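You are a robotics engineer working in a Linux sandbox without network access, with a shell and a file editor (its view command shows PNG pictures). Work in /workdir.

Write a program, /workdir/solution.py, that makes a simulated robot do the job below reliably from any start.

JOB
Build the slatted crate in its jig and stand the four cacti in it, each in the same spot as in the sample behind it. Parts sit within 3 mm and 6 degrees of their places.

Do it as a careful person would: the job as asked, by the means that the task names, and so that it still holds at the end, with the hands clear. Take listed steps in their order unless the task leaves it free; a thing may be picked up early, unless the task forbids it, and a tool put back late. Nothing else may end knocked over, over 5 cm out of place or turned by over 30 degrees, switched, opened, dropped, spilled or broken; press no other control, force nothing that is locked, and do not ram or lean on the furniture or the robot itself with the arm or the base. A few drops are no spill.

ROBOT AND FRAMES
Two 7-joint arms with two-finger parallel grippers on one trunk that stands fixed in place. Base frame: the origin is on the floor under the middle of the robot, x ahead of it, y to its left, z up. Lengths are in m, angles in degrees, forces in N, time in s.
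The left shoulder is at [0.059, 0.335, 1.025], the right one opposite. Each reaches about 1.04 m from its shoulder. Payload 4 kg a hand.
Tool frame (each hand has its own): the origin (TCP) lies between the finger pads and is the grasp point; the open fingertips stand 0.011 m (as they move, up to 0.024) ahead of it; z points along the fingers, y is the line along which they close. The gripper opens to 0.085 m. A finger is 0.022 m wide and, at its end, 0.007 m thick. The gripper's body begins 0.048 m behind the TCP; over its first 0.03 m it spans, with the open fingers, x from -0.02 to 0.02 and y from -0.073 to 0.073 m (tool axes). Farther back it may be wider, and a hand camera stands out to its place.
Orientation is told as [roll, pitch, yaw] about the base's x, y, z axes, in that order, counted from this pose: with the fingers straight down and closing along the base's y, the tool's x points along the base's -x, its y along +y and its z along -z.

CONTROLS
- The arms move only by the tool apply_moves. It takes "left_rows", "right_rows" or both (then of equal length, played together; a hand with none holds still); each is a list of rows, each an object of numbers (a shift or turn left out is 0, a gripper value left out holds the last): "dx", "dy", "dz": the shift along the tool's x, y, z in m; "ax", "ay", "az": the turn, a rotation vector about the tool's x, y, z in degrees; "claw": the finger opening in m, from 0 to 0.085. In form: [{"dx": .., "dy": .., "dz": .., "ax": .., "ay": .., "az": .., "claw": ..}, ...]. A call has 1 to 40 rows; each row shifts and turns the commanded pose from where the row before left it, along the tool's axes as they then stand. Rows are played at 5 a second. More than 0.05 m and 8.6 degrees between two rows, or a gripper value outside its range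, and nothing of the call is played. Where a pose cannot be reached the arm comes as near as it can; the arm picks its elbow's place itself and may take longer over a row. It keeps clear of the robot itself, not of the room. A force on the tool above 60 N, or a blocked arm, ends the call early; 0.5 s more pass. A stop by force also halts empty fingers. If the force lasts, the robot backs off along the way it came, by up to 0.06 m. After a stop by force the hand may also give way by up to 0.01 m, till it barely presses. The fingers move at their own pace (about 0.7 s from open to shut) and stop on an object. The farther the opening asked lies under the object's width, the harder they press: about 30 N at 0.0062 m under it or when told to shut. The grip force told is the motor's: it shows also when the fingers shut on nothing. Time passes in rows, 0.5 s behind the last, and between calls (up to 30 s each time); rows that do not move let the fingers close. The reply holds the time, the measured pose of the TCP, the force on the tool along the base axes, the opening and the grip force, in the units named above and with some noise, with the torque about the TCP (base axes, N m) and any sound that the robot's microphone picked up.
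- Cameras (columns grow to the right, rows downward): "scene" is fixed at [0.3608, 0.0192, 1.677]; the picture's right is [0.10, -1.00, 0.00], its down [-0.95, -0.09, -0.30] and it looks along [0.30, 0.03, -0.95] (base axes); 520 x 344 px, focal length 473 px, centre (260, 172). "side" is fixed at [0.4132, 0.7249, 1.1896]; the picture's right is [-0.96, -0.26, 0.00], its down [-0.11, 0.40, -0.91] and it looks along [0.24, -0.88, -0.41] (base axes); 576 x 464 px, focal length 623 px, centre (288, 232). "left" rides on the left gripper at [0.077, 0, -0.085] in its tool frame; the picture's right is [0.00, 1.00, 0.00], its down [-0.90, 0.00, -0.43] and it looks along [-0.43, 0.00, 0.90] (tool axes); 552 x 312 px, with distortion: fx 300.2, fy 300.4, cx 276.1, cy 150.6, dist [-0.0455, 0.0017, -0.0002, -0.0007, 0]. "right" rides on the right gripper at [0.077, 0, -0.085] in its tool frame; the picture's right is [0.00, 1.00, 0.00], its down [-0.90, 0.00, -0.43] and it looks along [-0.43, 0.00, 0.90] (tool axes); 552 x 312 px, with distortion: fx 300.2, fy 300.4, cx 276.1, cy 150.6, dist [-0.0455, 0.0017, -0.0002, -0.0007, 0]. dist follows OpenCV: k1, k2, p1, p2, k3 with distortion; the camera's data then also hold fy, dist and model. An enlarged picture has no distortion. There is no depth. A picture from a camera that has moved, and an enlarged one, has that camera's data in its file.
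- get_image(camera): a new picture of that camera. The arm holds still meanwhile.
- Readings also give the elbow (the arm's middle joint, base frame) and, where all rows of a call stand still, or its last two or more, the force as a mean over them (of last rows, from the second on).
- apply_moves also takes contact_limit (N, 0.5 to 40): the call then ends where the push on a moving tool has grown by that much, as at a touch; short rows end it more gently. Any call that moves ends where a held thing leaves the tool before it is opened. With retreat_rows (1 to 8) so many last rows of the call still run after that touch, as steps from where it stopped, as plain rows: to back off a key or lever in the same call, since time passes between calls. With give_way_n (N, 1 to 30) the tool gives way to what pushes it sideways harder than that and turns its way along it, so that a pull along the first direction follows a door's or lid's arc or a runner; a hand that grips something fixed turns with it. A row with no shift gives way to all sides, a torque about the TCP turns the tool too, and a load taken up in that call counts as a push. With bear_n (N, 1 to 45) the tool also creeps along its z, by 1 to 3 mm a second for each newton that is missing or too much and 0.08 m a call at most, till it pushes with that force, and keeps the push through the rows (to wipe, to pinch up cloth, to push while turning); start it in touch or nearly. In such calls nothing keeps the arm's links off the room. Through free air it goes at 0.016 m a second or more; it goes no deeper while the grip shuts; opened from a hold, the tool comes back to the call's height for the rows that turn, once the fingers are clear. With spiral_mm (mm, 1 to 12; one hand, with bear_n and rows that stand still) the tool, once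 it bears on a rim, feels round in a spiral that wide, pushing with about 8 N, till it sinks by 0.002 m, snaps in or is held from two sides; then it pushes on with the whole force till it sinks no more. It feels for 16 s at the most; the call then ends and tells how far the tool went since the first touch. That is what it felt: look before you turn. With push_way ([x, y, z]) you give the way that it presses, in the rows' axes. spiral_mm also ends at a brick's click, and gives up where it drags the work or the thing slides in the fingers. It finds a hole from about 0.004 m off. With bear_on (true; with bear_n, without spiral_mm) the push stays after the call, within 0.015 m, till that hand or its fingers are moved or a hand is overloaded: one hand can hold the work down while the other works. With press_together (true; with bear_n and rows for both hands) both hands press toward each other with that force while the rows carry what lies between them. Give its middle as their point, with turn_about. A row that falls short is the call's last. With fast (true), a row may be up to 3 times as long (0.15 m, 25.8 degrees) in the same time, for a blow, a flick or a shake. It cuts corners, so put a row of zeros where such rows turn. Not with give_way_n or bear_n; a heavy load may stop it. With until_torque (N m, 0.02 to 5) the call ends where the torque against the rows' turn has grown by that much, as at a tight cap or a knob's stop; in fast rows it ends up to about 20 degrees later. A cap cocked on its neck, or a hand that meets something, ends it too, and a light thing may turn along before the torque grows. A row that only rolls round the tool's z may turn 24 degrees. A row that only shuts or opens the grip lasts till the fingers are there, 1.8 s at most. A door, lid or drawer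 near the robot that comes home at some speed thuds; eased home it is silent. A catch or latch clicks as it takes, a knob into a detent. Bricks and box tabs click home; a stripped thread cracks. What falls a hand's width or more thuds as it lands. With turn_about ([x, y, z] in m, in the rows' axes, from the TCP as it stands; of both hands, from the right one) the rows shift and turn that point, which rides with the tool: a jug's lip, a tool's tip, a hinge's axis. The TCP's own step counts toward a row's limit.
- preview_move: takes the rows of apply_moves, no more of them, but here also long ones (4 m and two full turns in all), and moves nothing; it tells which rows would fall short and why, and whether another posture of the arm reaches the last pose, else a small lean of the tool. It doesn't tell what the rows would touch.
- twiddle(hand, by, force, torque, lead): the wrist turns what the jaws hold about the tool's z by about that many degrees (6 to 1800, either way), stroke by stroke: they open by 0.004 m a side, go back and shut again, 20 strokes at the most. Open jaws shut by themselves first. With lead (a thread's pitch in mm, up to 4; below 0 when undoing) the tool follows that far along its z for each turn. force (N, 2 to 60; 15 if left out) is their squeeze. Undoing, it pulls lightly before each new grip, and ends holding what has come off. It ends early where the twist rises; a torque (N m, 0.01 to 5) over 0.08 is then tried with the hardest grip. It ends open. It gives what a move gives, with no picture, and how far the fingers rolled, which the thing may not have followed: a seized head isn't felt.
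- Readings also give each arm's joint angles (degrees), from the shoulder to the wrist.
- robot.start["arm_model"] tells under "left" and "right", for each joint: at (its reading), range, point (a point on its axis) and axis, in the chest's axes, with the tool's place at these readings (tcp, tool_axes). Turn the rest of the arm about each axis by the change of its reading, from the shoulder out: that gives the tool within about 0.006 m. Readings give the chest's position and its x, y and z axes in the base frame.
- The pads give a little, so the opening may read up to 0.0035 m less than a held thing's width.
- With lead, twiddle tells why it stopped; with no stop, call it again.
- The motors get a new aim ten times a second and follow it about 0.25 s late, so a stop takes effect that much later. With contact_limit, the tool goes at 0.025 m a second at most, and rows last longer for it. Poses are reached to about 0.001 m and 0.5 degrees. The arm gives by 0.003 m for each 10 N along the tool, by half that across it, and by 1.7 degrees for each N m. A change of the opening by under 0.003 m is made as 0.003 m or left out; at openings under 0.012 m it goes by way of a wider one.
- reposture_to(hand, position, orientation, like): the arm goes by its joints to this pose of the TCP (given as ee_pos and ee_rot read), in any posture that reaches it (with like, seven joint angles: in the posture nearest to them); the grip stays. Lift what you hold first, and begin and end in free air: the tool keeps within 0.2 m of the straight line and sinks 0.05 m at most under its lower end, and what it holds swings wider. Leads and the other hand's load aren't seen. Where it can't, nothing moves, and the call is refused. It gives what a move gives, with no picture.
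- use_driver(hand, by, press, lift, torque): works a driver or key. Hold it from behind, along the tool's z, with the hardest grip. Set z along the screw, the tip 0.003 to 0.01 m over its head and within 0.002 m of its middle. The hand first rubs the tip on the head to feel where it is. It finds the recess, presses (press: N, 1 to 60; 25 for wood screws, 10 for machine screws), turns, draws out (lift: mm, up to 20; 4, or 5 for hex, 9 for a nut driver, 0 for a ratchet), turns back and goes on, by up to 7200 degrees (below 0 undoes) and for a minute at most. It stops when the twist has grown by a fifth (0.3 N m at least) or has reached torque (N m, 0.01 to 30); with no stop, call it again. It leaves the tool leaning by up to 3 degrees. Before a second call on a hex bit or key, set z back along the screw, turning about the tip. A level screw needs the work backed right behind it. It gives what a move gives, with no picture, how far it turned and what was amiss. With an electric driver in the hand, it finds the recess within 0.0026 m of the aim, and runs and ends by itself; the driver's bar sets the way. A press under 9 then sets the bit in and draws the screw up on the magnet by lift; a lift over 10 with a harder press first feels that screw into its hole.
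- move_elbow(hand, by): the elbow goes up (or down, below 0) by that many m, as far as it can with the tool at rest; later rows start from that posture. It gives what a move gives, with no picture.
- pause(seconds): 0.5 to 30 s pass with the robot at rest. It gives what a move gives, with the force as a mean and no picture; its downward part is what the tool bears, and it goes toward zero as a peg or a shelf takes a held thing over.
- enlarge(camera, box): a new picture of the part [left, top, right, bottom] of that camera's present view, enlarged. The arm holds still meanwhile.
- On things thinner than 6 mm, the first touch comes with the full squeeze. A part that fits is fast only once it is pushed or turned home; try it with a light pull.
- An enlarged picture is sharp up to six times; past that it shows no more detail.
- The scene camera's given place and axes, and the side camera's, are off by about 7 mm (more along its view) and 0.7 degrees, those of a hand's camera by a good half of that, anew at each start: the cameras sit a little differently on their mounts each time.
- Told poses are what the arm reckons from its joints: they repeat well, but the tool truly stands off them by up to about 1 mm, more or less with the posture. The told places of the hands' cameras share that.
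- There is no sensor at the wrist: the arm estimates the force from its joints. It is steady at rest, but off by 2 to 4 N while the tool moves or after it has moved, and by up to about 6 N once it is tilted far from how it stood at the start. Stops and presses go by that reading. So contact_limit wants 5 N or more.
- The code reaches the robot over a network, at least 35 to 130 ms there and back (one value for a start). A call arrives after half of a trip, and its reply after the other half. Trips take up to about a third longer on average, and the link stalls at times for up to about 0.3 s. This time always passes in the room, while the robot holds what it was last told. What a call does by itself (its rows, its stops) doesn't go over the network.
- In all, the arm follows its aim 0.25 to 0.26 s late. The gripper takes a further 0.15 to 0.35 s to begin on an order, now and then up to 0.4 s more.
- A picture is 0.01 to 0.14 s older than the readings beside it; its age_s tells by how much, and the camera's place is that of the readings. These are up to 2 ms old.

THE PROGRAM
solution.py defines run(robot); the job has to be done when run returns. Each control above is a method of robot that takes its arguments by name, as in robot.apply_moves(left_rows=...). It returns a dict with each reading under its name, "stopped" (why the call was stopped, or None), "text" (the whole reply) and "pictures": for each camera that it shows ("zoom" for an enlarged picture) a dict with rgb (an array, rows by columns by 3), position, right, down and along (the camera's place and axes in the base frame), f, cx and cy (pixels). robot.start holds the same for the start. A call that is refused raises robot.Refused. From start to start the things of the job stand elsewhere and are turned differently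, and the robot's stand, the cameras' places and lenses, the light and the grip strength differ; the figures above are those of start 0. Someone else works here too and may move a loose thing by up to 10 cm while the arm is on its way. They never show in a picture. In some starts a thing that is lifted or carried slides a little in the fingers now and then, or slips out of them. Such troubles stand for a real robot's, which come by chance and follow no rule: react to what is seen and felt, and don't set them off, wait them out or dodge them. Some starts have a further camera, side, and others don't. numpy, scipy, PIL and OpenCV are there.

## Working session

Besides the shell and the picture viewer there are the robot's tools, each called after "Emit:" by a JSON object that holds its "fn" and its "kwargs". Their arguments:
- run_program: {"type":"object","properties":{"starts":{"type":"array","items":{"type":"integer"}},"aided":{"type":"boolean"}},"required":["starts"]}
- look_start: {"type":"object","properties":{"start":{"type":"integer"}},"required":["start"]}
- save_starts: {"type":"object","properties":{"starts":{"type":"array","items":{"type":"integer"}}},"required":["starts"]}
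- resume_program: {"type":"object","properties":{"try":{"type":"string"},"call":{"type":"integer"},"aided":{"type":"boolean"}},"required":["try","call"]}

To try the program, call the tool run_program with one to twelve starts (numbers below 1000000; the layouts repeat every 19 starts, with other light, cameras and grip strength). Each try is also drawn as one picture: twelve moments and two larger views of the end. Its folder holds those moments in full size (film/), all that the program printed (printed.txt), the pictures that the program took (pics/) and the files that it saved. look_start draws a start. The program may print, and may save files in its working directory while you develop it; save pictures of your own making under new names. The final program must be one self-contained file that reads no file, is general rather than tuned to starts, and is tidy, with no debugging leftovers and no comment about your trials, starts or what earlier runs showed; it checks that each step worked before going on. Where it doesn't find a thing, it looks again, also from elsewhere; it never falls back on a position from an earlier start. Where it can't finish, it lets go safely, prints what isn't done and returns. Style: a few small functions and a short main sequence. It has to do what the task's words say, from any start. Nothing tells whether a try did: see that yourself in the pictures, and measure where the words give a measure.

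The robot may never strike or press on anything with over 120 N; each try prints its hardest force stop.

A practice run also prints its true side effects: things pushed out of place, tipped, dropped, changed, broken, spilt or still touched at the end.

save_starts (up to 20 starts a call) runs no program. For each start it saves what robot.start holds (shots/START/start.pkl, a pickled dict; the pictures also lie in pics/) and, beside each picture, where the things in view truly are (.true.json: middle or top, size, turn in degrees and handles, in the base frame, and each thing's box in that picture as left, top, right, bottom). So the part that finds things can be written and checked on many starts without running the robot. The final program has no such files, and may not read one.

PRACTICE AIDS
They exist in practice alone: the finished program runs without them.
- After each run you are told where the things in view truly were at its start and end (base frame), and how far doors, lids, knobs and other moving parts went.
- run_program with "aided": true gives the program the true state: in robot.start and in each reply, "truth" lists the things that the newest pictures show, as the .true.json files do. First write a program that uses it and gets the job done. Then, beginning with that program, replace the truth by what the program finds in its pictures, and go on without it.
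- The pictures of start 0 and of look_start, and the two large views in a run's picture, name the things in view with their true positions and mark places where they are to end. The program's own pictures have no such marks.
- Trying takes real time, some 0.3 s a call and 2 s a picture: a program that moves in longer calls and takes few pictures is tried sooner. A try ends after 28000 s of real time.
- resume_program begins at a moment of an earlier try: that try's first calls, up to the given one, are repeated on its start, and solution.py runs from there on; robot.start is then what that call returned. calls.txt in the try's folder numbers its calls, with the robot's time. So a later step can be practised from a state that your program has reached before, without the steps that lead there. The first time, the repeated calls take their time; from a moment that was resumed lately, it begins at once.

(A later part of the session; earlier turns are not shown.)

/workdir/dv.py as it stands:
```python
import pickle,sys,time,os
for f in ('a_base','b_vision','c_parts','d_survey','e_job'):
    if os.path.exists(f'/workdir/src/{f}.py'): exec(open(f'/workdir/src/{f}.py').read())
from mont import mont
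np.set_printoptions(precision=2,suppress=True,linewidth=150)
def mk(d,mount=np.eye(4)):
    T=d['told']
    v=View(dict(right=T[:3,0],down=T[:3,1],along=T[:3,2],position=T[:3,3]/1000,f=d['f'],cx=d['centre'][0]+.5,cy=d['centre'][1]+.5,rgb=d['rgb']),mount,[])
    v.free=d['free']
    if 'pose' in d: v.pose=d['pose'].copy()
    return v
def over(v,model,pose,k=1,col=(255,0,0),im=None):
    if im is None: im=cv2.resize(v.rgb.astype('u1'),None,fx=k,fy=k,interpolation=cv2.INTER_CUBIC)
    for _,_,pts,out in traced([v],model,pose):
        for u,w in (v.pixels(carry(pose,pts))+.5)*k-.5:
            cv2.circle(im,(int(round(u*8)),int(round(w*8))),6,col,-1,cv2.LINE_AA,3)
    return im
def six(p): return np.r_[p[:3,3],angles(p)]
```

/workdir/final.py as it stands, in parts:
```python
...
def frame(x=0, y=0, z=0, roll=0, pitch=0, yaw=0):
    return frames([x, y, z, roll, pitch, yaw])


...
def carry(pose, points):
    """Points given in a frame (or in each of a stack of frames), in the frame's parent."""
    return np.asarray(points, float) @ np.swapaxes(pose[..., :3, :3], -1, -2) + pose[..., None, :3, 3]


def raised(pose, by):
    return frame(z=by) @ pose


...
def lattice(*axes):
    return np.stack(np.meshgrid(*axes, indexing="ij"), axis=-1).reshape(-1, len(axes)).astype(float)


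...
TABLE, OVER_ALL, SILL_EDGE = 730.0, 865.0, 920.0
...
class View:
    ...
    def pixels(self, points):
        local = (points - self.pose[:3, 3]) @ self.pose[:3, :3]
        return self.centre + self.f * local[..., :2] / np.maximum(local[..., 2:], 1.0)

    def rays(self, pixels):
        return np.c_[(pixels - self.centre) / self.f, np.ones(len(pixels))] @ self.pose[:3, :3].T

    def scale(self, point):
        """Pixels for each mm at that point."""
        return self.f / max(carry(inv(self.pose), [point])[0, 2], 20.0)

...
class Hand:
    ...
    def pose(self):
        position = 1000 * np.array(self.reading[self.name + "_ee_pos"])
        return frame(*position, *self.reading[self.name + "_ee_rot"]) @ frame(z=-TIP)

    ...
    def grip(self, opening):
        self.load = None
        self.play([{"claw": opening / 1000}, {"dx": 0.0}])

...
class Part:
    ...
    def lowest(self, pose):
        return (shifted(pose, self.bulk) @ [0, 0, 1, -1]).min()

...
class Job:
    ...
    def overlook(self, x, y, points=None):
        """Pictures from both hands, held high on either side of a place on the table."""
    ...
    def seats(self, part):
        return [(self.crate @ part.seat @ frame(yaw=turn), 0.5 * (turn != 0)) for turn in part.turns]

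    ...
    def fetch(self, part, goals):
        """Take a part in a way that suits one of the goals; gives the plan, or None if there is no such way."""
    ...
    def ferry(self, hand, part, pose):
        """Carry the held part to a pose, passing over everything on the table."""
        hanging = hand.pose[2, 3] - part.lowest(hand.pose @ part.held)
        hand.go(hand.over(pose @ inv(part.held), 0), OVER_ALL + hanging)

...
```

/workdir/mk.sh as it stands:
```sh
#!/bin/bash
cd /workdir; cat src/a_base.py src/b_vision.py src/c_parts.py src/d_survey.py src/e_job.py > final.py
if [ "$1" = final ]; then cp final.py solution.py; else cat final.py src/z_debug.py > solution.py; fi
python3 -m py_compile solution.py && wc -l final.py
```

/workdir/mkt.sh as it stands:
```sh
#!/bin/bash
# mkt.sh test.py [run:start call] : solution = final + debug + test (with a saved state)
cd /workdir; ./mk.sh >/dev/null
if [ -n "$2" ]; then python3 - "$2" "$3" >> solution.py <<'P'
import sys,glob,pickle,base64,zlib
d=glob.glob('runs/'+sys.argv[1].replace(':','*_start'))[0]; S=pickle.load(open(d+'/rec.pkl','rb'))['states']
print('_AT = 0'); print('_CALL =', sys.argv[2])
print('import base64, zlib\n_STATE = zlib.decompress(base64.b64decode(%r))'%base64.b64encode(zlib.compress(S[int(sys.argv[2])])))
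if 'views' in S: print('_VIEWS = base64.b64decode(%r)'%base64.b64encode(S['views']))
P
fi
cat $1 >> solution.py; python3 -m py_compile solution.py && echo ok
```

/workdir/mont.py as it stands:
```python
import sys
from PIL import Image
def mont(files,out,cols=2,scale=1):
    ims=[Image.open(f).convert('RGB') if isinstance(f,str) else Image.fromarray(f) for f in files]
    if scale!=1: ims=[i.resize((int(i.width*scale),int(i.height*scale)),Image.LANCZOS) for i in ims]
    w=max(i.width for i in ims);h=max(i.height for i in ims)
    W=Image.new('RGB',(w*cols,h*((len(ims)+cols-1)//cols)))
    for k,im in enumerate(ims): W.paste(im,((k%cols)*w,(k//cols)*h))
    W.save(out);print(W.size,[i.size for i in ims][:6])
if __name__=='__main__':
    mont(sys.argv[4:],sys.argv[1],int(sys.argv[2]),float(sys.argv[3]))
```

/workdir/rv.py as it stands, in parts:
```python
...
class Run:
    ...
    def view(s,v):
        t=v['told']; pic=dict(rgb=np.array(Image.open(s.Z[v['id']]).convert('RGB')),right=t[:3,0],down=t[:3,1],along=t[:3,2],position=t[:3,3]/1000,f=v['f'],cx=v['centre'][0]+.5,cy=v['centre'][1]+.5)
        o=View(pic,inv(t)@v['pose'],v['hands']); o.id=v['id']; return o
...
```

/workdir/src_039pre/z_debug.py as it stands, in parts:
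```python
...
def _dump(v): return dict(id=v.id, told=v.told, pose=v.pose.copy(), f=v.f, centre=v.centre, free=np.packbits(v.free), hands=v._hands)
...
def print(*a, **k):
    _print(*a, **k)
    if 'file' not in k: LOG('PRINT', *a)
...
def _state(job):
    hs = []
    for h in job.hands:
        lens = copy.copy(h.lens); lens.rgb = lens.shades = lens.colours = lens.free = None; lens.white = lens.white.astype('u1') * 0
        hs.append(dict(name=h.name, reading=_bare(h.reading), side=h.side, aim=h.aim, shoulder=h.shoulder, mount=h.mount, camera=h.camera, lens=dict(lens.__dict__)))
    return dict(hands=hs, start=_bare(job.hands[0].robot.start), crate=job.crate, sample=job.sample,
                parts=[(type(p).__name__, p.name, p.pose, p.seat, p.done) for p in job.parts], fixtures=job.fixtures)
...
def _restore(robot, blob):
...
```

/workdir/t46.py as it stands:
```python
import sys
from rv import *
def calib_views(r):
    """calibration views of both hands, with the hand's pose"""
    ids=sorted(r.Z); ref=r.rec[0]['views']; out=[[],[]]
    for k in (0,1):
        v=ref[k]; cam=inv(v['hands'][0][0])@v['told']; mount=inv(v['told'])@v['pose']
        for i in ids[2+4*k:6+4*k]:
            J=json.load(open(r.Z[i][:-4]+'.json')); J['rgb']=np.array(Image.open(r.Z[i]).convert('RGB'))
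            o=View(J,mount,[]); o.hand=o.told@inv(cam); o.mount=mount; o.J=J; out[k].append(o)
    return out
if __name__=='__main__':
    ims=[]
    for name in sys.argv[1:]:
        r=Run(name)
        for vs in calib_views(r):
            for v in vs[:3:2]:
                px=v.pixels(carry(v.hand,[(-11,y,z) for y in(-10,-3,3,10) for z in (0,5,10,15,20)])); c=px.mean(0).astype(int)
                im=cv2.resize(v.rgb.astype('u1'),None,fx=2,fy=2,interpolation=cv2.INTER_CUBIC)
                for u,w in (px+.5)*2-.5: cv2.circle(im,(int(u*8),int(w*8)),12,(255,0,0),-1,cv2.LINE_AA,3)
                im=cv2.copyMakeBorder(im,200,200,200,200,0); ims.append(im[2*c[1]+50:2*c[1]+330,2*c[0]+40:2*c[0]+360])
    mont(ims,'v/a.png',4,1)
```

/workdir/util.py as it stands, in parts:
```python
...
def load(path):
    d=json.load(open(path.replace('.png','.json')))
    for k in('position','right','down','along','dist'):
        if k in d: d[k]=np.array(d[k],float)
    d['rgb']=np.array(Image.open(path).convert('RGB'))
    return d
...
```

View /workdir/v/b.png

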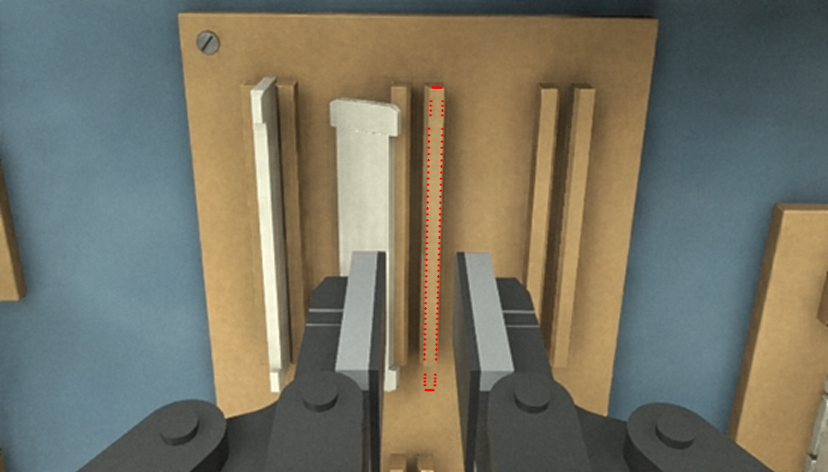

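View /workdir/v/a.png

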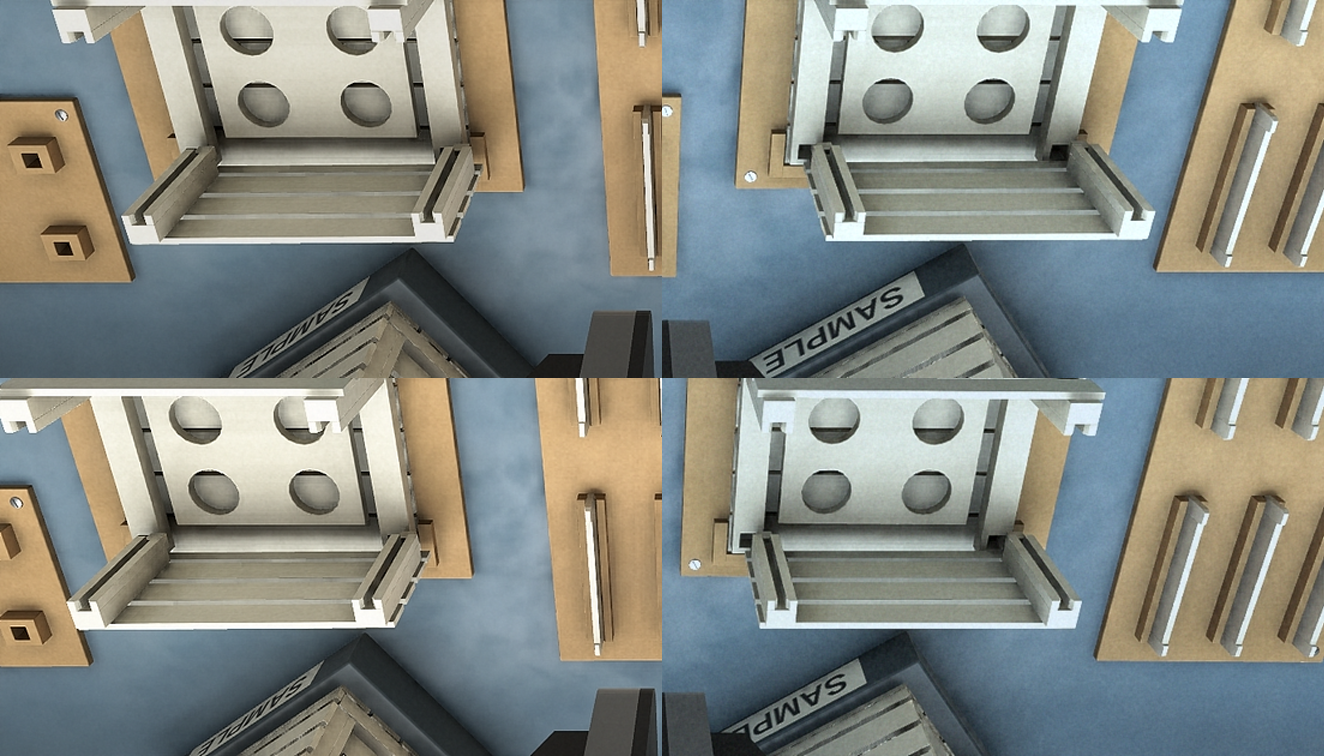

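```bash
cd /workdir && for f in runs/*/log.txt; do grep -H "left the tool" $f | head -3 | sed 's/stopped in row.*tool;/LEFT/; s/the commanded pose is now the measured one//g' | cut -c6-150; done; cat tests/drops.py; cat tests/hook.py; cat tests/t.py
```

```text
015_start7/log.txt:  356   #232 apply l  [741.6 109.2 854.5] F [-1.4, -0.4, -1.2] w 0.0 g 26.0 LEFT  
015_start7/log.txt:  543   #345 apply l  [741.2 145.6 846.1] F [-2.1, 0.1, -0.2] w 0.0 g 27.7 LEFT  
015_start7/log.txt:  710   #453 apply l  [741.8 181.6 778.9] F [-0.9, -2.0, 0.1] w 0.0 g 27.7 LEFT  
018_start7/log.txt:  229   #152 apply r  [ 752.6 -134.2  932.5] F [-2.8, 2.7, 1.7] w 0.0 g 27.4 LEFT  
020_start9/log.txt:  501   #309 apply l  [627.6 181.2 884.7] F [-0.3, 0.4, 0.8] w 0.0 g 17.5 LEFT  
024_start1/log.txt:  270   #175 apply r  [ 779.2 -289.6  918.3] F [2.8, 1.2, -3.0] w 0.0 g 26.5 LEFT  
024_start16/log.txt:  260   #176 apply r  [728.7  52.1 836.9] F [-0.7, -1.3, -1.0] w 0.0 g 33.0 LEFT  
027_start10/log.txt:  659   #396 apply l  [575.1 -65.4 820.4] F [-1.3, -1.6, -2.5] w 17.3 g 0.3 LEFT  
033_start22/log.txt:  451   #305 apply l 7 [682.2 117.3 800.5] F [2.2, -1.0, 2.1] w 0.0 g 21.3 LEFT  
039_start110/log.txt:  312   #207 apply r  [726.9   3.5 932.8] F [0.5, -0.1, -1.0] w 0.0 g 32.1 LEFT  
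039_start27/log.txt:  715   #457 apply l  [740.2 195.2 898.9] F [-1.2, 0.6, -0.1] w 0.0 g 23.7 LEFT  
_drop = dict(plan=[], left=None)
_lift = Job.lift
def _lift2(s, hand, part, *a):
    _drop['left'] = _drop['plan'].pop(0) if _drop['plan'] else None
    return _lift(s, hand, part, *a)
Job.lift = _lift2
_play = Hand.play
def _play2(s, rows, **k):
    n = _drop['left']
    if n is None or not s.load: return _play(s, rows, **k)
    if n >= len(rows) - 1:
        _drop['left'] = max(n - len(rows) - 2, 0); return _play(s, rows, **k)
    _drop['left'] = None; w = s.opening
    rows = [dict(r) for r in rows[:n + 3]]; rows[n]['claw'] = (w + 8) / 1000
    _play(s, rows, **k); _play(s, [{'dx': 0.0}]); _play(s, [{'claw': 0.0}, {'dx': 0.0}]); LOG('DROPPED at', _six(s.pose))
    return False
Hand.play = _play2
def _snap(job, part, place, tag):
    for h in job.hands: h.rest() if False else None
    a = job.overlook(*place[:2]); t = _truth['now']
    b = job.overlook(*place[:2], place + lattice([-90, 90], [-90, 90], [0]))
    _extra.append(dict(tag=tag, name=part.name, place=place, was=part.pose, views=[_dump(v) for v in a], zoom=[_dump(v) for v in b], truth=t, state=pickle.dumps(_state(job))))
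def _run(robot):
    job = _restore(robot, _STATE); rng = np.random.default_rng(SEED)
    for part in job.parts[::-1][:4] + job.parts[:8]:
        try:
            n = int(rng.integers(LOW, HIGH)); _drop['plan'] = [n]
            plan = job.fetch(part, job.seats(part))
            if plan is None: continue
            job.ferry(plan.hand, part, raised(plan.goal, part.entry)); job.put_back(); print(part.name, 'no drop')
        except Lost as e:
            if 'slipped' not in str(e): print(part.name, e); continue
            hand = min(job.hands, key=lambda h: h.opening); place = hand.pose[:3, 3] * [1, 1, 0] + [0, 0, TABLE]
            z = hand.pose[2, 3]
            _snap(job, part, place, n); was = part.pose; part.pose = None
            key = part.name.split()[0] if 'cactus' in part.name else part.name
            c = [x for x in _truth['now'] if key in x['name'] and (x['tilt'] > 1 or 'cactus' in key or key in 'side')]
            print(part.name, n, 'from', was[:2, 3], 'at', place[:2], '%.0f' % z, [(x['centre'], x['tilt']) for x in c if norm(1000 * np.array(x['centre'][:2]) - place[:2]) < 100 or 'cactus' in key])
_drop = dict(plan=[], left=None)
_lift = Job.lift
def _lift2(s, hand, part, *a):
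    _drop['left'] = _drop['plan'].pop(0) if _drop['plan'] else None
    return _lift(s, hand, part, *a)
Job.lift = _lift2
_play = Hand.play
def _play2(s, rows, **k):
    n = _drop['left']
    if n is None or not s.load: return _play(s, rows, **k)
    if n >= len(rows) - 1:
        _drop['left'] = max(n - len(rows) - 2, 0); return _play(s, rows, **k)
    _drop['left'] = None; w = s.opening
    rows = [dict(r) for r in rows[:n + 3]]; rows[n]['claw'] = (w + 8) / 1000
    _play(s, rows, **k); _play(s, [{'dx': 0.0}]); _play(s, [{'claw': 0.0}, {'dx': 0.0}]); LOG('DROPPED at', _six(s.pose))
    return False
Hand.play = _play2
def _snap(job, part, place, tag):
    for h in job.hands: h.rest() if False else None
    a = job.overlook(*place[:2]); t = _truth['now']
    b = job.overlook(*place[:2], place + lattice([-90, 90], [-90, 90], [0]))
    _extra.append(dict(tag=tag, name=part.name, place=place, was=part.pose, views=[_dump(v) for v in a], zoom=[_dump(v) for v in b], truth=t, state=pickle.dumps(_state(job))))
_drop = dict(plan=[], left=None)
_lift = Job.lift
def _lift2(s, hand, part, *a):
    _drop['left'] = _drop['plan'].pop(0) if _drop['plan'] else None
    return _lift(s, hand, part, *a)
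Job.lift = _lift2
_play = Hand.play
def _play2(s, rows, **k):
    n = _drop['left']
    if n is None or not s.load: return _play(s, rows, **k)
    if n >= len(rows) - 1:
        _drop['left'] = max(n - len(rows) - 2, 0); return _play(s, rows, **k)
    _drop['left'] = None; w = s.opening
    rows = [dict(r) for r in rows[:n + 3]]; rows[n]['claw'] = (w + 8) / 1000
    _play(s, rows, **k); _play(s, [{'dx': 0.0}]); _play(s, [{'claw': 0.0}, {'dx': 0.0}]); LOG('DROPPED at', _six(s.pose))
    return False
Hand.play = _play2
def _snap(job, part, place, tag):
    for h in job.hands: h.rest() if False else None
    a = job.overlook(*place[:2]); t = _truth['now']
    b = job.overlook(*place[:2], place + lattice([-90, 90], [-90, 90], [0]))
    _extra.append(dict(tag=tag, name=part.name, place=place, was=part.pose, views=[_dump(v) for v in a], zoom=[_dump(v) for v in b], truth=t, state=pickle.dumps(_state(job))))
def _run(robot):
    job = _restore(robot, _STATE)
    for part, n in zip(job.parts[8:], (20, 20, 24, 18)):
        _drop['plan'] = [n]
        try: job.install(part)
        except Stuck as e: print('FAILED', e); job.put_back()
    for h in job.hands: h.rest()
```

```bash
cd /workdir && ls runs | tr '\n' ' '; echo; grep -c "fallen \[" runs/*/log.txt | grep -v ":0"; cat zoomidx.py rv.py; python3 - <<'E'
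import pickle
R=pickle.load(open('runs/039_start27/rec.pkl','rb'))
t=R['rec'][114]['truth']
for x in t:
    if x['tilt']>5 or 'floor' in x['name']: print(x)
E
```

```text
002_start0 003_start11 004_start11 005_start11 006_start11 007_start4 008_start1 008_start3 009_start16 009_start18 010_start16 011_start16 012_start16 013_start16 014_start16 015_start14 015_start16 015_start3 015_start7 016_start14 017_start14 018_start14 018_start7 019_start14 019_start2 019_start3 019_start8 020_start2 020_start3 020_start5 020_start9 021_start3 021_start7 022_start3 023_start3 024_start0 024_start1 024_start16 024_start7 025_start16 026_start7 027_start10 027_start16 027_start17 027_start4 028_start11 028_start12 028_start13 028_start15 029_start15 030_start15 031_start15 032_start15 033_start21 033_start22 033_start24 033_start25 034_start23 034_start27 034_start28 034_start32 038_start103 038_start110 038_start27 038_start3 039_start110 039_start27 039_start33 039_start37 
runs/024_start1/log.txt:1
runs/024_start16/log.txt:1
runs/025_start16/log.txt:1
runs/026_start7/log.txt:1
runs/039_start110/log.txt:5
import glob,re
def zooms(d):
    L=[l.split() for l in open(d+'/calls.txt')]
    pics=sorted(glob.glob(d+'/pics/*_zoom.png'),key=lambda f:int(f.split('/')[-1].split('_')[0]))
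    ids=[int(l[0]) for l in L if 'enlarge' in l][-len(pics):]
    m=re.search(r'^_AT = (\d+)',open(d+'/solution.py').read(),re.M)
    off=int(m.group(1)) if m else (122 if '_STATE' in open(d+'/solution.py').read() else 0)
    return dict(zip([i-off for i in ids],pics))
# rebuild views of a recorded run for offline tests
import glob,pickle,numpy as np,cv2
from PIL import Image
from dv import *
class Run:
    def __init__(s,name):
        s.d=glob.glob('runs/'+name.replace(':','*_start'))[0]; D=pickle.load(open(s.d+'/rec.pkl','rb')); s.rec=D['rec']; s.fits=D['fits']
        s.Z=__import__("zoomidx").zooms(s.d)
    def view(s,v):
        t=v['told']; pic=dict(rgb=np.array(Image.open(s.Z[v['id']]).convert('RGB')),right=t[:3,0],down=t[:3,1],along=t[:3,2],position=t[:3,3]/1000,f=v['f'],cx=v['centre'][0]+.5,cy=v['centre'][1]+.5)
        o=View(pic,inv(t)@v['pose'],v['hands']); o.id=v['id']; return o
    def views(s,i): return [s.view(v) for v in s.rec[i]['views']]
def draw(view,model,poses,k=1.5,r=9):
    im=cv2.resize(view.rgb.astype(np.uint8),None,fx=k,fy=k,interpolation=cv2.INTER_CUBIC)
    for pose,c in zip(poses,[(255,0,0),(0,60,255),(255,255,0)]):
        for _,_,pts,_ in traced([view],model,pose):
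            for u,w in (view.pixels(carry(pose,pts))+.5)*k-.5: cv2.circle(im,(int(u*8),int(w*8)),r,c,-1,cv2.LINE_AA,3)
    return im
def six(p): return np.round(np.r_[p[:3,3],angles(p)],1)
import json
def raw(r,i,ref):
    """view of zoom id i, taken by the same hand as the recorded view ref (k: 0 left, 1 right)"""
    v,k=ref; J=json.load(open(r.Z[i][:-4]+'.json')); J['rgb']=np.array(Image.open(r.Z[i]).convert('RGB'))
    o=View(J,inv(v['told'])@v['pose'],[]); cam=inv(v['hands'][0][0])@v['told']
    o=View(J,inv(v['told'])@v['pose'],[(o.told@inv(cam),6)]); o.id=i; return o
def sample_views(r):
    ids=sorted(r.Z); R=[R for R in r.rec[:6] if R['name']=='marks' and R['spread'][0]==14][-1]
    k=ids.index(R['views'][1]['id'])
    return [raw(r,ids[k+1+j],(R['views'][j],j)) for j in (0,1)]
{'name': 'eared end slat', 'centre': [0.735, 0.208, 0.74], 'size': [0.003, 0.08, 0.019], 'yaw': 90.0, 'tilt': 118, 'foot_top_z': [0.735, 0.746]}
{'name': 'crate floor', 'centre': [0.679, 0.01, 0.742], 'size': [0.132, 0.104, 0.012], 'yaw': -90.0, 'tilt': 0, 'foot_top_z': [0.736, 0.748]}
```

```bash
cd /workdir && for r in 015_start7 018_start7 020_start9 024_start1 024_start16 027_start10 033_start22; do echo == $r; grep -B40 -m3 "left the tool" runs/$r/log.txt | grep -v " L[0-9]* sight\|  fit\|lean\|judge" | grep "apply\|left the" | tail -5 | cut -c1-130; done; grep -c "" runs/0[2-3]*/log.txt | wc -l; grep -l "turned too far\|cannot be seen in the hand" runs/*/log.txt
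```

```text
== 015_start7
  681   #436 apply l 7 [680.  -98.5 818.8] F [-0.2, -0.2, 6.4] w 3.0 g 28.9   
  683   #438 apply l  [679.5 -98.5 818. ] F [-1.0, -1.2, 0.2] w 12.9 g 0.1   
  707   #451 apply l 8 [741.4 181.7 768. ] F [-0.2, -0.9, 0.6] w 12.9 g 0.2   
  708   #452 apply l  [741.4 181.5 768.8] F [-0.5, -1.2, 1.2] w 3.0 g 28.9   
  710   #453 apply l  [741.8 181.6 778.9] F [-0.9, -2.0, 0.1] w 0.0 g 27.7 stopped in row 6 (left hand): the held thing left the t
== 018_start7
  200   #135 apply r 7 [627.4 -40.7 808.9] F [-0.7, 2.8, 1.8] w 3.0 g 28.4 stopped in row 8 (right hand): the force on the tool ch
  202   #136 apply r  [627.4 -40.6 808.9] F [-0.7, 2.9, 1.3] w 12.9 g 0.0   
  220   #147 apply r 8 [ 782.1 -239.2  804.3] F [-1.1, 3.9, 1.5] w 12.9 g 0.1   
  221   #148 apply r  [ 781.7 -239.   804.6] F [-2.3, 4.5, 1.6] w 3.0 g 28.9   
  229   #152 apply r  [ 752.6 -134.2  932.5] F [-2.8, 2.7, 1.7] w 0.0 g 27.4 stopped in row 4 (right hand): the held thing left th
== 020_start9
  472   #293 apply l 7 [678.4  18.1 799.8] F [-1.1, 0.5, 1.1] w 2.9 g 17.4 stopped in row 8 (left hand): the force on the tool cha
  473   #294 apply l  [678.3  18.1 799.7] F [-1.0, 0.7, -0.1] w 12.8 g 0.0   
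  495   #305 apply l 8 [627.3 181.6 769.1] F [0.0, -0.7, -1.5] w 12.8 g 0.1   
  496   #306 apply l  [627.2 181.5 769. ] F [-0.8, -0.6, -1.4] w 2.9 g 16.7   
  501   #309 apply l  [627.6 181.2 884.7] F [-0.3, 0.4, 0.8] w 0.0 g 17.5 stopped in row 7 (left hand): the held thing left the to
== 024_start1
  240   #159 apply r 7 [627.5 -90.2 812.1] F [1.8, 1.3, 0.2] w 2.7 g 27.7 stopped in row 8 (right hand): the force on the tool cha
  241   #160 apply r  [627.5 -90.2 812.1] F [1.5, 1.1, 0.0] w 12.8 g 0.0   
  262   #171 apply r 8 [ 780.8 -289.7  804.7] F [2.5, -1.2, 1.1] w 12.8 g 0.1   
  264   #172 apply r  [ 780.8 -289.7  804.9] F [2.4, -1.4, 1.3] w 2.7 g 28.1   
  270   #175 apply r  [ 779.2 -289.6  918.3] F [2.8, 1.2, -3.0] w 0.0 g 26.5 stopped in row 6 (right hand): the held thing left th
== 024_start16
  235   #160 apply r 8 [ 781.8 -143.2  802.4] F [1.0, 0.1, 2.1] w 12.8 g 0.1   
  236   #161 apply r  [ 781.5 -142.8  803.1] F [0.2, -2.3, 0.5] w 2.8 g 35.8   
  254   #173 apply r 7 [728.6  52.  815. ] F [1.6, 0.4, 5.2] w 2.8 g 36.1   
  258   #175 apply r 7 [728.1  54.2 811.7] F [-0.5, -1.5, 1.5] w 3.2 g 35.9 stopped in row 10 (right hand): the force on the tool 
  260   #176 apply r  [728.7  52.1 836.9] F [-0.7, -1.3, -1.0] w 0.0 g 33.0 stopped in row 8 (right hand): the held thing left the
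== 027_start10
  622   #381 apply l 7 [680.   68.3 817.7] F [-0.5, -2.5, 1.3] w 2.9 g 17.2 stopped in row 8 (left hand): the force on the tool ch
  623   #382 apply l  [679.9  68.2 816.7] F [-0.1, -2.2, -0.2] w 12.8 g 0.1   
  653   #393 apply l 8 [574.7 -65.4 787.8] F [-1.0, -2.1, 1.5] w 35.8 g 0.1   
  656   #394 apply l  [574.7 -65.4 788.2] F [-0.9, -2.3, 1.4] w 24.3 g 21.6   
  659   #396 apply l  [575.1 -65.4 820.4] F [-1.3, -1.6, -2.5] w 17.3 g 0.3 stopped in row 6 (left hand): the held thing left the 
== 033_start22
  390   #269 apply l  [683.9   0.5 781.4] F [0.1, -0.1, 0.8] w 12.7 g 0.1   
  416   #283 apply l 8 [742.8 208.7 768.1] F [1.8, 0.2, -0.3] w 12.7 g 0.1   
  417   #284 apply l  [742.5 208.5 768.4] F [2.3, 0.3, 0.6] w 2.8 g 22.1   
  444   #299 apply l 7 [682.8 117.1 833.2] F [0.2, 0.9, 1.9] w 2.8 g 21.6   
  451   #305 apply l 7 [682.2 117.3 800.5] F [2.2, -1.0, 2.1] w 0.0 g 21.3 stopped in row 13 (left hand): the held thing left the 
41
runs/011_start16/log.txt
runs/015_start16/log.txt
runs/015_start7/log.txt
runs/020_start2/log.txt
runs/020_start9/log.txt
runs/024_start16/log.txt
runs/027_start10/log.txt
runs/028_start15/log.txt
runs/033_start22/log.txt
runs/033_start25/log.txt
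```

```bash
cd /workdir && grep "state" runs/039_start33/log.txt | tr '\n' ';'; cat > tests/drops2.py <<'E'
def _pair(job):
    return job.overlook(*job.crate[:2, 3], carry(job.crate, lattice([-100, 100], [-110, 110], [0, 30])))
def _run(robot):
    job = _restore(robot, _STATE); rng = np.random.default_rng(SEED)
    before = _pair(job)
    for part in [p for p in job.parts if not p.done][FIRST:LAST]:
        try:
            plan = job.fetch(part, job.seats(part))
            if plan is None: continue
            goal = frame(*rng.uniform(-1, 1, 2) * (12, 12), 0, 0, 0, 0) @ plan.goal
            if isinstance(part, Slat): goal = frame(y=-np.sign(part.seat[1, 3]) * rng.uniform(0, 90)) @ goal
            goal = goal @ frame(yaw=rng.uniform(-15, 15))
            goal = raised(goal, OVER_ALL - part.lowest(goal))
            job.ferry(plan.hand, part, goal); plan.hand.grip(plan.grip.width + 8)
        except Stuck as e: print(part.name, e); continue
        part.pose = None
        after = _pair(job); t = _truth['now']
        _extra.append(dict(name=part.name, crate=job.crate, before=[_dump(v) for v in before], views=[_dump(v) for v in after], truth=t, state=pickle.dumps(_state(job))))
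        before = after
SEED, FIRST, LAST = 1, 0, 8
E
python3 - <<'E'
import re
print([l.split()[2:] for l in open('runs/039_start33/log.txt') if ' state ' in l])
E
```

```text
  238 state 166 side;  290 state 197 side;  343 state 229 end slat;  412 state 267 end slat;  514 state 323 end slat;  576 state 360 end slat;  641 state 397 end slat;  707 state 435 end slat;  773 state 473 barrel cactus;  843 state 505 column cactus;  906 state 537 cluster cactus;  960 state 568 saguaro cactus;[['166', 'side'], ['197', 'side'], ['229', 'end', 'slat'], ['267', 'end', 'slat'], ['323', 'end', 'slat'], ['360', 'end', 'slat'], ['397', 'end', 'slat'], ['435', 'end', 'slat'], ['473', 'barrel', 'cactus'], ['505', 'column', 'cactus'], ['537', 'cluster', 'cactus'], ['568', 'saguaro', 'cactus']]
```

```bash
cd /workdir && sed -i 's/^SEED, FIRST, LAST = .*/SEED, FIRST, LAST = 1, 0, 5/' tests/drops2.py && ./mkt.sh tests/drops2.py 039:33 323
```

```text
ok
```

Emit:
{"fn": "resume_program", "kwargs": {"try": "039_start33", "call": 323, "aided": true}}

```text
start 33: the program ran to its end; ended at 765 s after 140 calls; force stops 0; side effects: none; picture: runs/040_start33/film.png
truly, at the start (base frame, m): slatted crate side middle [0.726, -0.185, 0.769], turned -90.0 degrees; slatted crate side middle [0.774, -0.185, 0.769], turned -90.0 degrees; eared end slat middle [0.626, 0.231, 0.744], turned -90.0 degrees; eared end slat middle [0.626, 0.195, 0.744], turned -90.0 degrees; eared end slat middle [0.626, 0.159, 0.744], turned -90.0 degrees; eared end slat middle [0.74, 0.231, 0.744], turned -90.0 degrees; eared end slat middle [0.74, 0.195, 0.744], turned -90.0 degrees; eared end slat middle [0.74, 0.159, 0.744], turned -90.0 degrees; big potted barrel cactus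 middle [0.683, -0.199, 0.76], turned -130.0 degrees; big potted cluster cactus middle [0.687, -0.108, 0.77], turned 166.0 degrees; big potted saguaro cactus middle [0.765, -0.073, 0.777], turned -170.0 degrees; big potted column cactus middle [0.555, 0.095, 0.772], turned 87.0 degrees; crate floor middle [0.678, 0.01, 0.742], turned -90.0 degrees; dresser shelf middle [0.601, 0.385, 0.748], turned -90.0 degrees; dresser cornice middle [0.537, 0.4, 0.739], turned -90.0 degrees; dresser shelf middle [0.659, 0.385, 0.748], turned -90.0 degrees
truly, at the end (base frame, m): slatted crate side middle [0.635, 0.01, 0.773], turned 90.0 degrees; slatted crate side middle [0.723, 0.01, 0.773], turned -90.0 degrees; eared end slat middle [0.679, 0.005, 0.751], turned -83.0 degrees; eared end slat middle [0.685, -0.023, 0.753], turned -77.0 degrees; eared end slat middle [0.679, -0.047, 0.758], turned -90.0 degrees; eared end slat middle [0.686, 0.053, 0.748], turned -90.0 degrees; eared end slat middle [0.669, -0.012, 0.754], turned -59.0 degrees; eared end slat middle [0.679, 0.069, 0.758], turned -90.0 degrees; big potted barrel cactus middle [0.702, 0.029, 0.758], turned -62.0 degrees; big potted cluster cactus middle [0.687, -0.108, 0.77], turned 166.0 degrees; big potted saguaro cactus middle [0.765, -0.073, 0.777], turned -170.0 degrees; big potted column cactus middle [0.555, 0.095, 0.772], turned 87.0 degrees; crate floor middle [0.679, 0.01, 0.742], turned -90.0 degrees; dresser shelf middle [0.601, 0.385, 0.748], turned -90.0 degrees; plate rack middle [0.74, 0.385, 0.787], turned -90.0 degrees; dresser shelf middle [0.659, 0.385, 0.748], turned -90.0 degrees
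```

```bash
cd /workdir && cat > t70.py <<'E'
import sys
from rv import *
from mont import mont
r=Run(sys.argv[1]); X=pickle.load(open(r.d+'/rec.pkl','rb'))['extra']; ims=[]
for e in [X[int(i)] for i in sys.argv[2:]]:
    print(e['name'],[(x['centre'],x['tilt']) for x in e['truth'] if x['tilt']>2])
    for a,b in zip(e['before'],e['views']):
        a,b=r.view(a),r.view(b); print(np.abs(a.told-b.told).max(), a.centre-b.centre, a.f-b.f, a.rgb.mean(), b.rgb.mean())
        d=b.shades-a.shades; d-=np.median(d,axis=(0,1))
        ims+= [b.rgb.astype('u1'), np.clip(128+400*d,0,255).astype('u1')]
mont(ims,'v/a.png',4,0.8)
E
python3 t70.py 040:33 0 1 2 4
```

```text
end slat []
0.7000000000002728 [ 2.3 -2.3] 0.0 104.75441 94.994896
0.19999999999998863 [0.  3.3] -3.0 98.987404 106.56574
end slat [([0.669, -0.012, 0.754], 53)]
1.099999999999966 [-2.4  0.1] 2.900000000000091 94.994896 102.99321
0.8000000000000114 [ 0.3 -2.2] 5.400000000000091 106.56574 107.69572
end slat [([0.669, -0.012, 0.754], 53)]
0.7999999999997272 [2.4 1. ] -2.900000000000091 102.99321 102.055855
0.4000000000000341 [-2.4  1.1] -5.900000000000091 107.69572 102.177986
barrel cactus [([0.679, 0.005, 0.751], 58), ([0.686, 0.053, 0.748], 80), ([0.669, -0.012, 0.754], 57), ([0.702, 0.029, 0.758], 92)]
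0.8999999999999773 [2.3 0. ] 0.0 94.75094 111.71999
0.39999999999997726 [ 0.2 -1.1] 2.6000000000000227 104.31621 96.64134
(1764, 1008) [(441, 252), (441, 252), (441, 252), (441, 252), (441, 252), (441, 252)]
```

View /workdir/v/a.png

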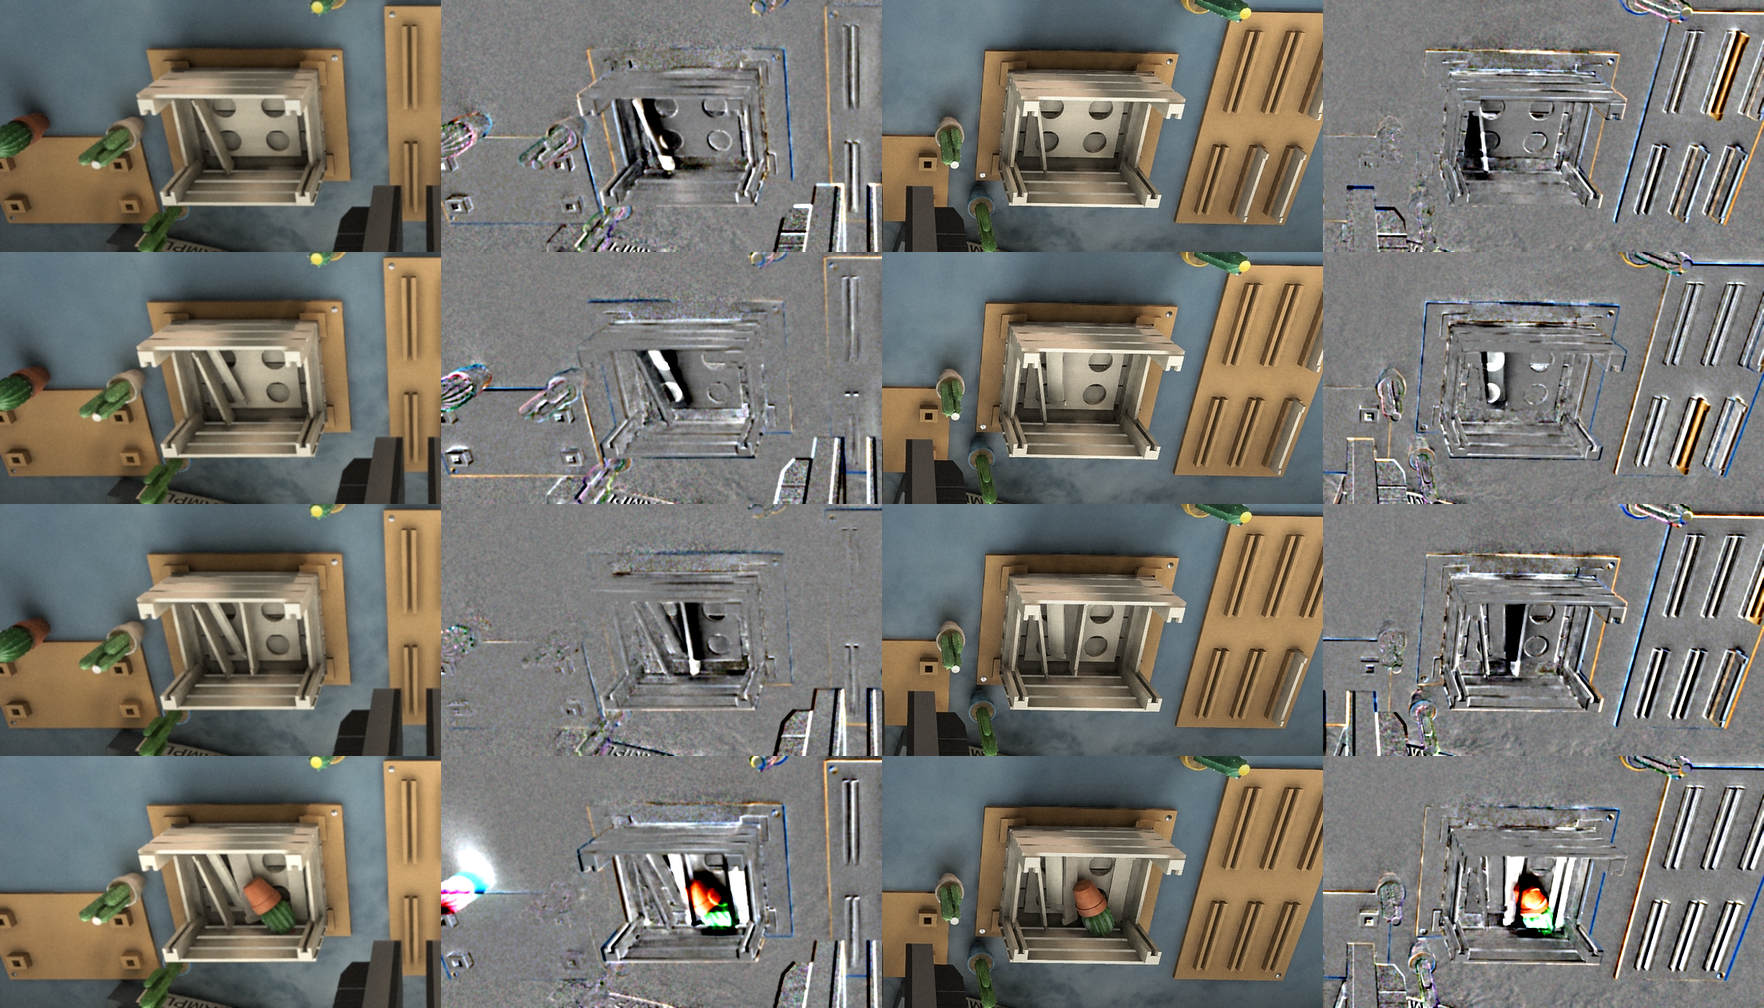

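```bash
cd /workdir && python3 - <<'E'
import pickle,glob,numpy as np
from dv import *
for f in sorted(glob.glob('runs/*/rec.pkl')):
    try: X=pickle.load(open(f,'rb')).get('extra')
    except Exception as e: continue
    if X:
        print(f[5:16], [(e['name'][:5], sorted(set(e)&{'zoom','before','spot'}), [x['tilt'] for x in e['truth'] if x['tilt']>2 and (e['name'].split()[0] in x['name'])]) for e in X])
E
cat dv.py; ls t4[5-9].py t5[0-3].py; head -30 t50.py
```

```text
023_start3/ [('sagua', ['zoom'], [92]), ('clust', ['zoom'], [84]), ('colum', ['zoom'], []), ('barre', ['zoom'], [93]), ('side', ['zoom'], [37, 6]), ('side', ['zoom'], [90, 90]), ('end s', ['zoom'], [95]), ('end s', ['zoom'], [95]), ('end s', ['zoom'], [90, 95]), ('end s', ['zoom'], [90, 95, 112]), ('end s', ['zoom'], [90, 90, 95, 112]), ('end s', ['zoom'], [90, 90, 95, 68, 112])]
024_start1/ [('side', ['spot'], [67])]
024_start16 [('side', ['spot'], [5, 46])]
025_start16 [('side', ['spot'], [5, 46])]
026_start7/ [('clust', ['spot'], [91])]
039_start11 [('side', ['spot'], []), ('side', ['spot'], []), ('side', ['spot'], []), ('side', ['spot'], []), ('side', ['spot'], [])]
040_start33 [('end s', ['before'], []), ('end s', ['before'], [53]), ('end s', ['before'], [53]), ('end s', ['before'], [53]), ('barre', ['before'], [92])]
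import pickle,sys,time,os
for f in ('a_base','b_vision','c_parts','d_survey','e_job'):
    if os.path.exists(f'/workdir/src/{f}.py'): exec(open(f'/workdir/src/{f}.py').read())
from mont import mont
np.set_printoptions(precision=2,suppress=True,linewidth=150)
def mk(d,mount=np.eye(4)):
    T=d['told']
    v=View(dict(right=T[:3,0],down=T[:3,1],along=T[:3,2],position=T[:3,3]/1000,f=d['f'],cx=d['centre'][0]+.5,cy=d['centre'][1]+.5,rgb=d['rgb']),mount,[])
    v.free=d['free']
    if 'pose' in d: v.pose=d['pose'].copy()
    return v
def over(v,model,pose,k=1,col=(255,0,0),im=None):
    if im is None: im=cv2.resize(v.rgb.astype('u1'),None,fx=k,fy=k,interpolation=cv2.INTER_CUBIC)
    for _,_,pts,out in traced([v],model,pose):
        for u,w in (v.pixels(carry(pose,pts))+.5)*k-.5:
            cv2.circle(im,(int(round(u*8)),int(round(w*8))),6,col,-1,cv2.LINE_AA,3)
    return im
def six(p): return np.r_[p[:3,3],angles(p)]
t45.py
t46.py
t47.py
t48.py
t49.py
t50.py
t51.py
t52.py
t53.py
import sys
from t46 import *
ims=[]
Y0=[10,-90,10,60,-40,60,-40,-40,10,-40,10,-40,10,60,10,10,60,10,10]
for d in sorted(glob.glob('runs/02[0-8]_start*'))[int(sys.argv[1])::2]:
    r=Run.__new__(Run); r.d=d; D=pickle.load(open(d+'/rec.pkl','rb')); r.rec=D['rec']; r.Z=__import__('zoomidx').zooms(d)
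    if '_STATE' in open(d+'/solution.py').read().split('def _restore')[-1] : continue
    cv=calib_views(r); s=d[5:]
    for k,vs in enumerate(cv):
        C=[values_of(inv(v['hands'][0][0])@v['told']) for R in r.rec for v in R['views'] if (v['told'][1,3]>v['hands'][1][0][1,3])==(k==0)]
        cam=frames(np.median(C,0)); it=iter(vs)
        class H:
            side=1; aiming=move=rest=lambda *a,**k:None
            def look(s,*a):
                v=next(it); s.pose=v.told@inv(cam); return View(v.J,np.eye(4),[(s.pose,6)])
        h=H(); h.opening=r.rec[0]['views'][k]['hands'][0][1]; h.other=h; y0=Y0[int(d.split('start')[1])]
        fl=calibrate(h,frame(680,y0+2,748)); sh=[]
        for v in vs:
            v.pose=v.told@h.mount; hand=v.told@inv(cam); p,sc=locate([v],fingertips(h.opening),hand,(0,3,0,0,0,0)); c=v.pixels(carry(hand,[(0,0,8)]))[0].astype(int); ims.append(cv2.copyMakeBorder(draw(v,fingertips(h.opening),[p],1,4),100,100,100,100,0)[c[1]+20:c[1]+140,c[0]+20:c[0]+180]); sh.append([(inv(hand)@p)[1,3],sc])
        sh=np.array(sh); s+='  o %.1f y %4.1f sc %.2f floor %s dm %s'%(h.opening,sh[:,0].mean(),sh[:,1].min(),six(inv(frame(678,y0,748))@fl)[[0,1,5]],six(inv(vs[0].mount)@h.mount)[[0,1,2,4]])
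    print(s,flush=True)
mont(ims,'v/%s.png'%sys.argv[1],8,1)
```

```bash
cd /workdir && cat > t70.py <<'E'
import sys
from rv import *
from mont import mont
def diff(b,a):
    h,w=b.white.shape
    px=lattice(np.arange(h),np.arange(w))[:,::-1]
    q=a.pixels(b.pose[:3,3]+470*b.rays(px)).reshape(h,w,2).astype('f4')
    d=b.shades-cv2.remap(a.shades,q,None,cv2.INTER_LINEAR,borderMode=cv2.BORDER_REPLICATE)
    return d-np.median(d,axis=(0,1))
def grad(d,s=0.8):
    d=cv2.GaussianBlur(d,(0,0),s); return norm(np.gradient(d),axis=0)
if __name__=='__main__':
    r=Run(sys.argv[1]); X=pickle.load(open(r.d+'/rec.pkl','rb'))['extra']; ims=[]
    for e in [X[int(i)] for i in sys.argv[2:]]:
        for a,b in zip(e['before'],e['views']):
            a,b=r.view(a),r.view(b); d=diff(b,a).mean(axis=2); c=b.pixels(e['crate'][None,:3,3])[0].astype(int); sl=np.s_[c[1]-80:c[1]+80,c[0]-110:c[0]+110]
            k=b.scale(e['crate'][:3,3])
            for im in (b.rgb*1.3,np.dstack([128+400*d]*3),np.dstack([np.minimum(grad(d),grad(b.shades.mean(axis=2)))*k*2500]*3)):
                ims.append(cv2.resize(np.clip(im[sl],0,255).astype('u1'),None,fx=1.4,fy=1.4,interpolation=cv2.INTER_CUBIC))
    print(k); mont(ims,'v/a.png',6,1)
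E
python3 t70.py 040:33 0 1 2 3
```

```text
1.3301585881696003
(1848, 896) [(308, 224), (308, 224), (308, 224), (308, 224), (308, 224), (308, 224)]
```

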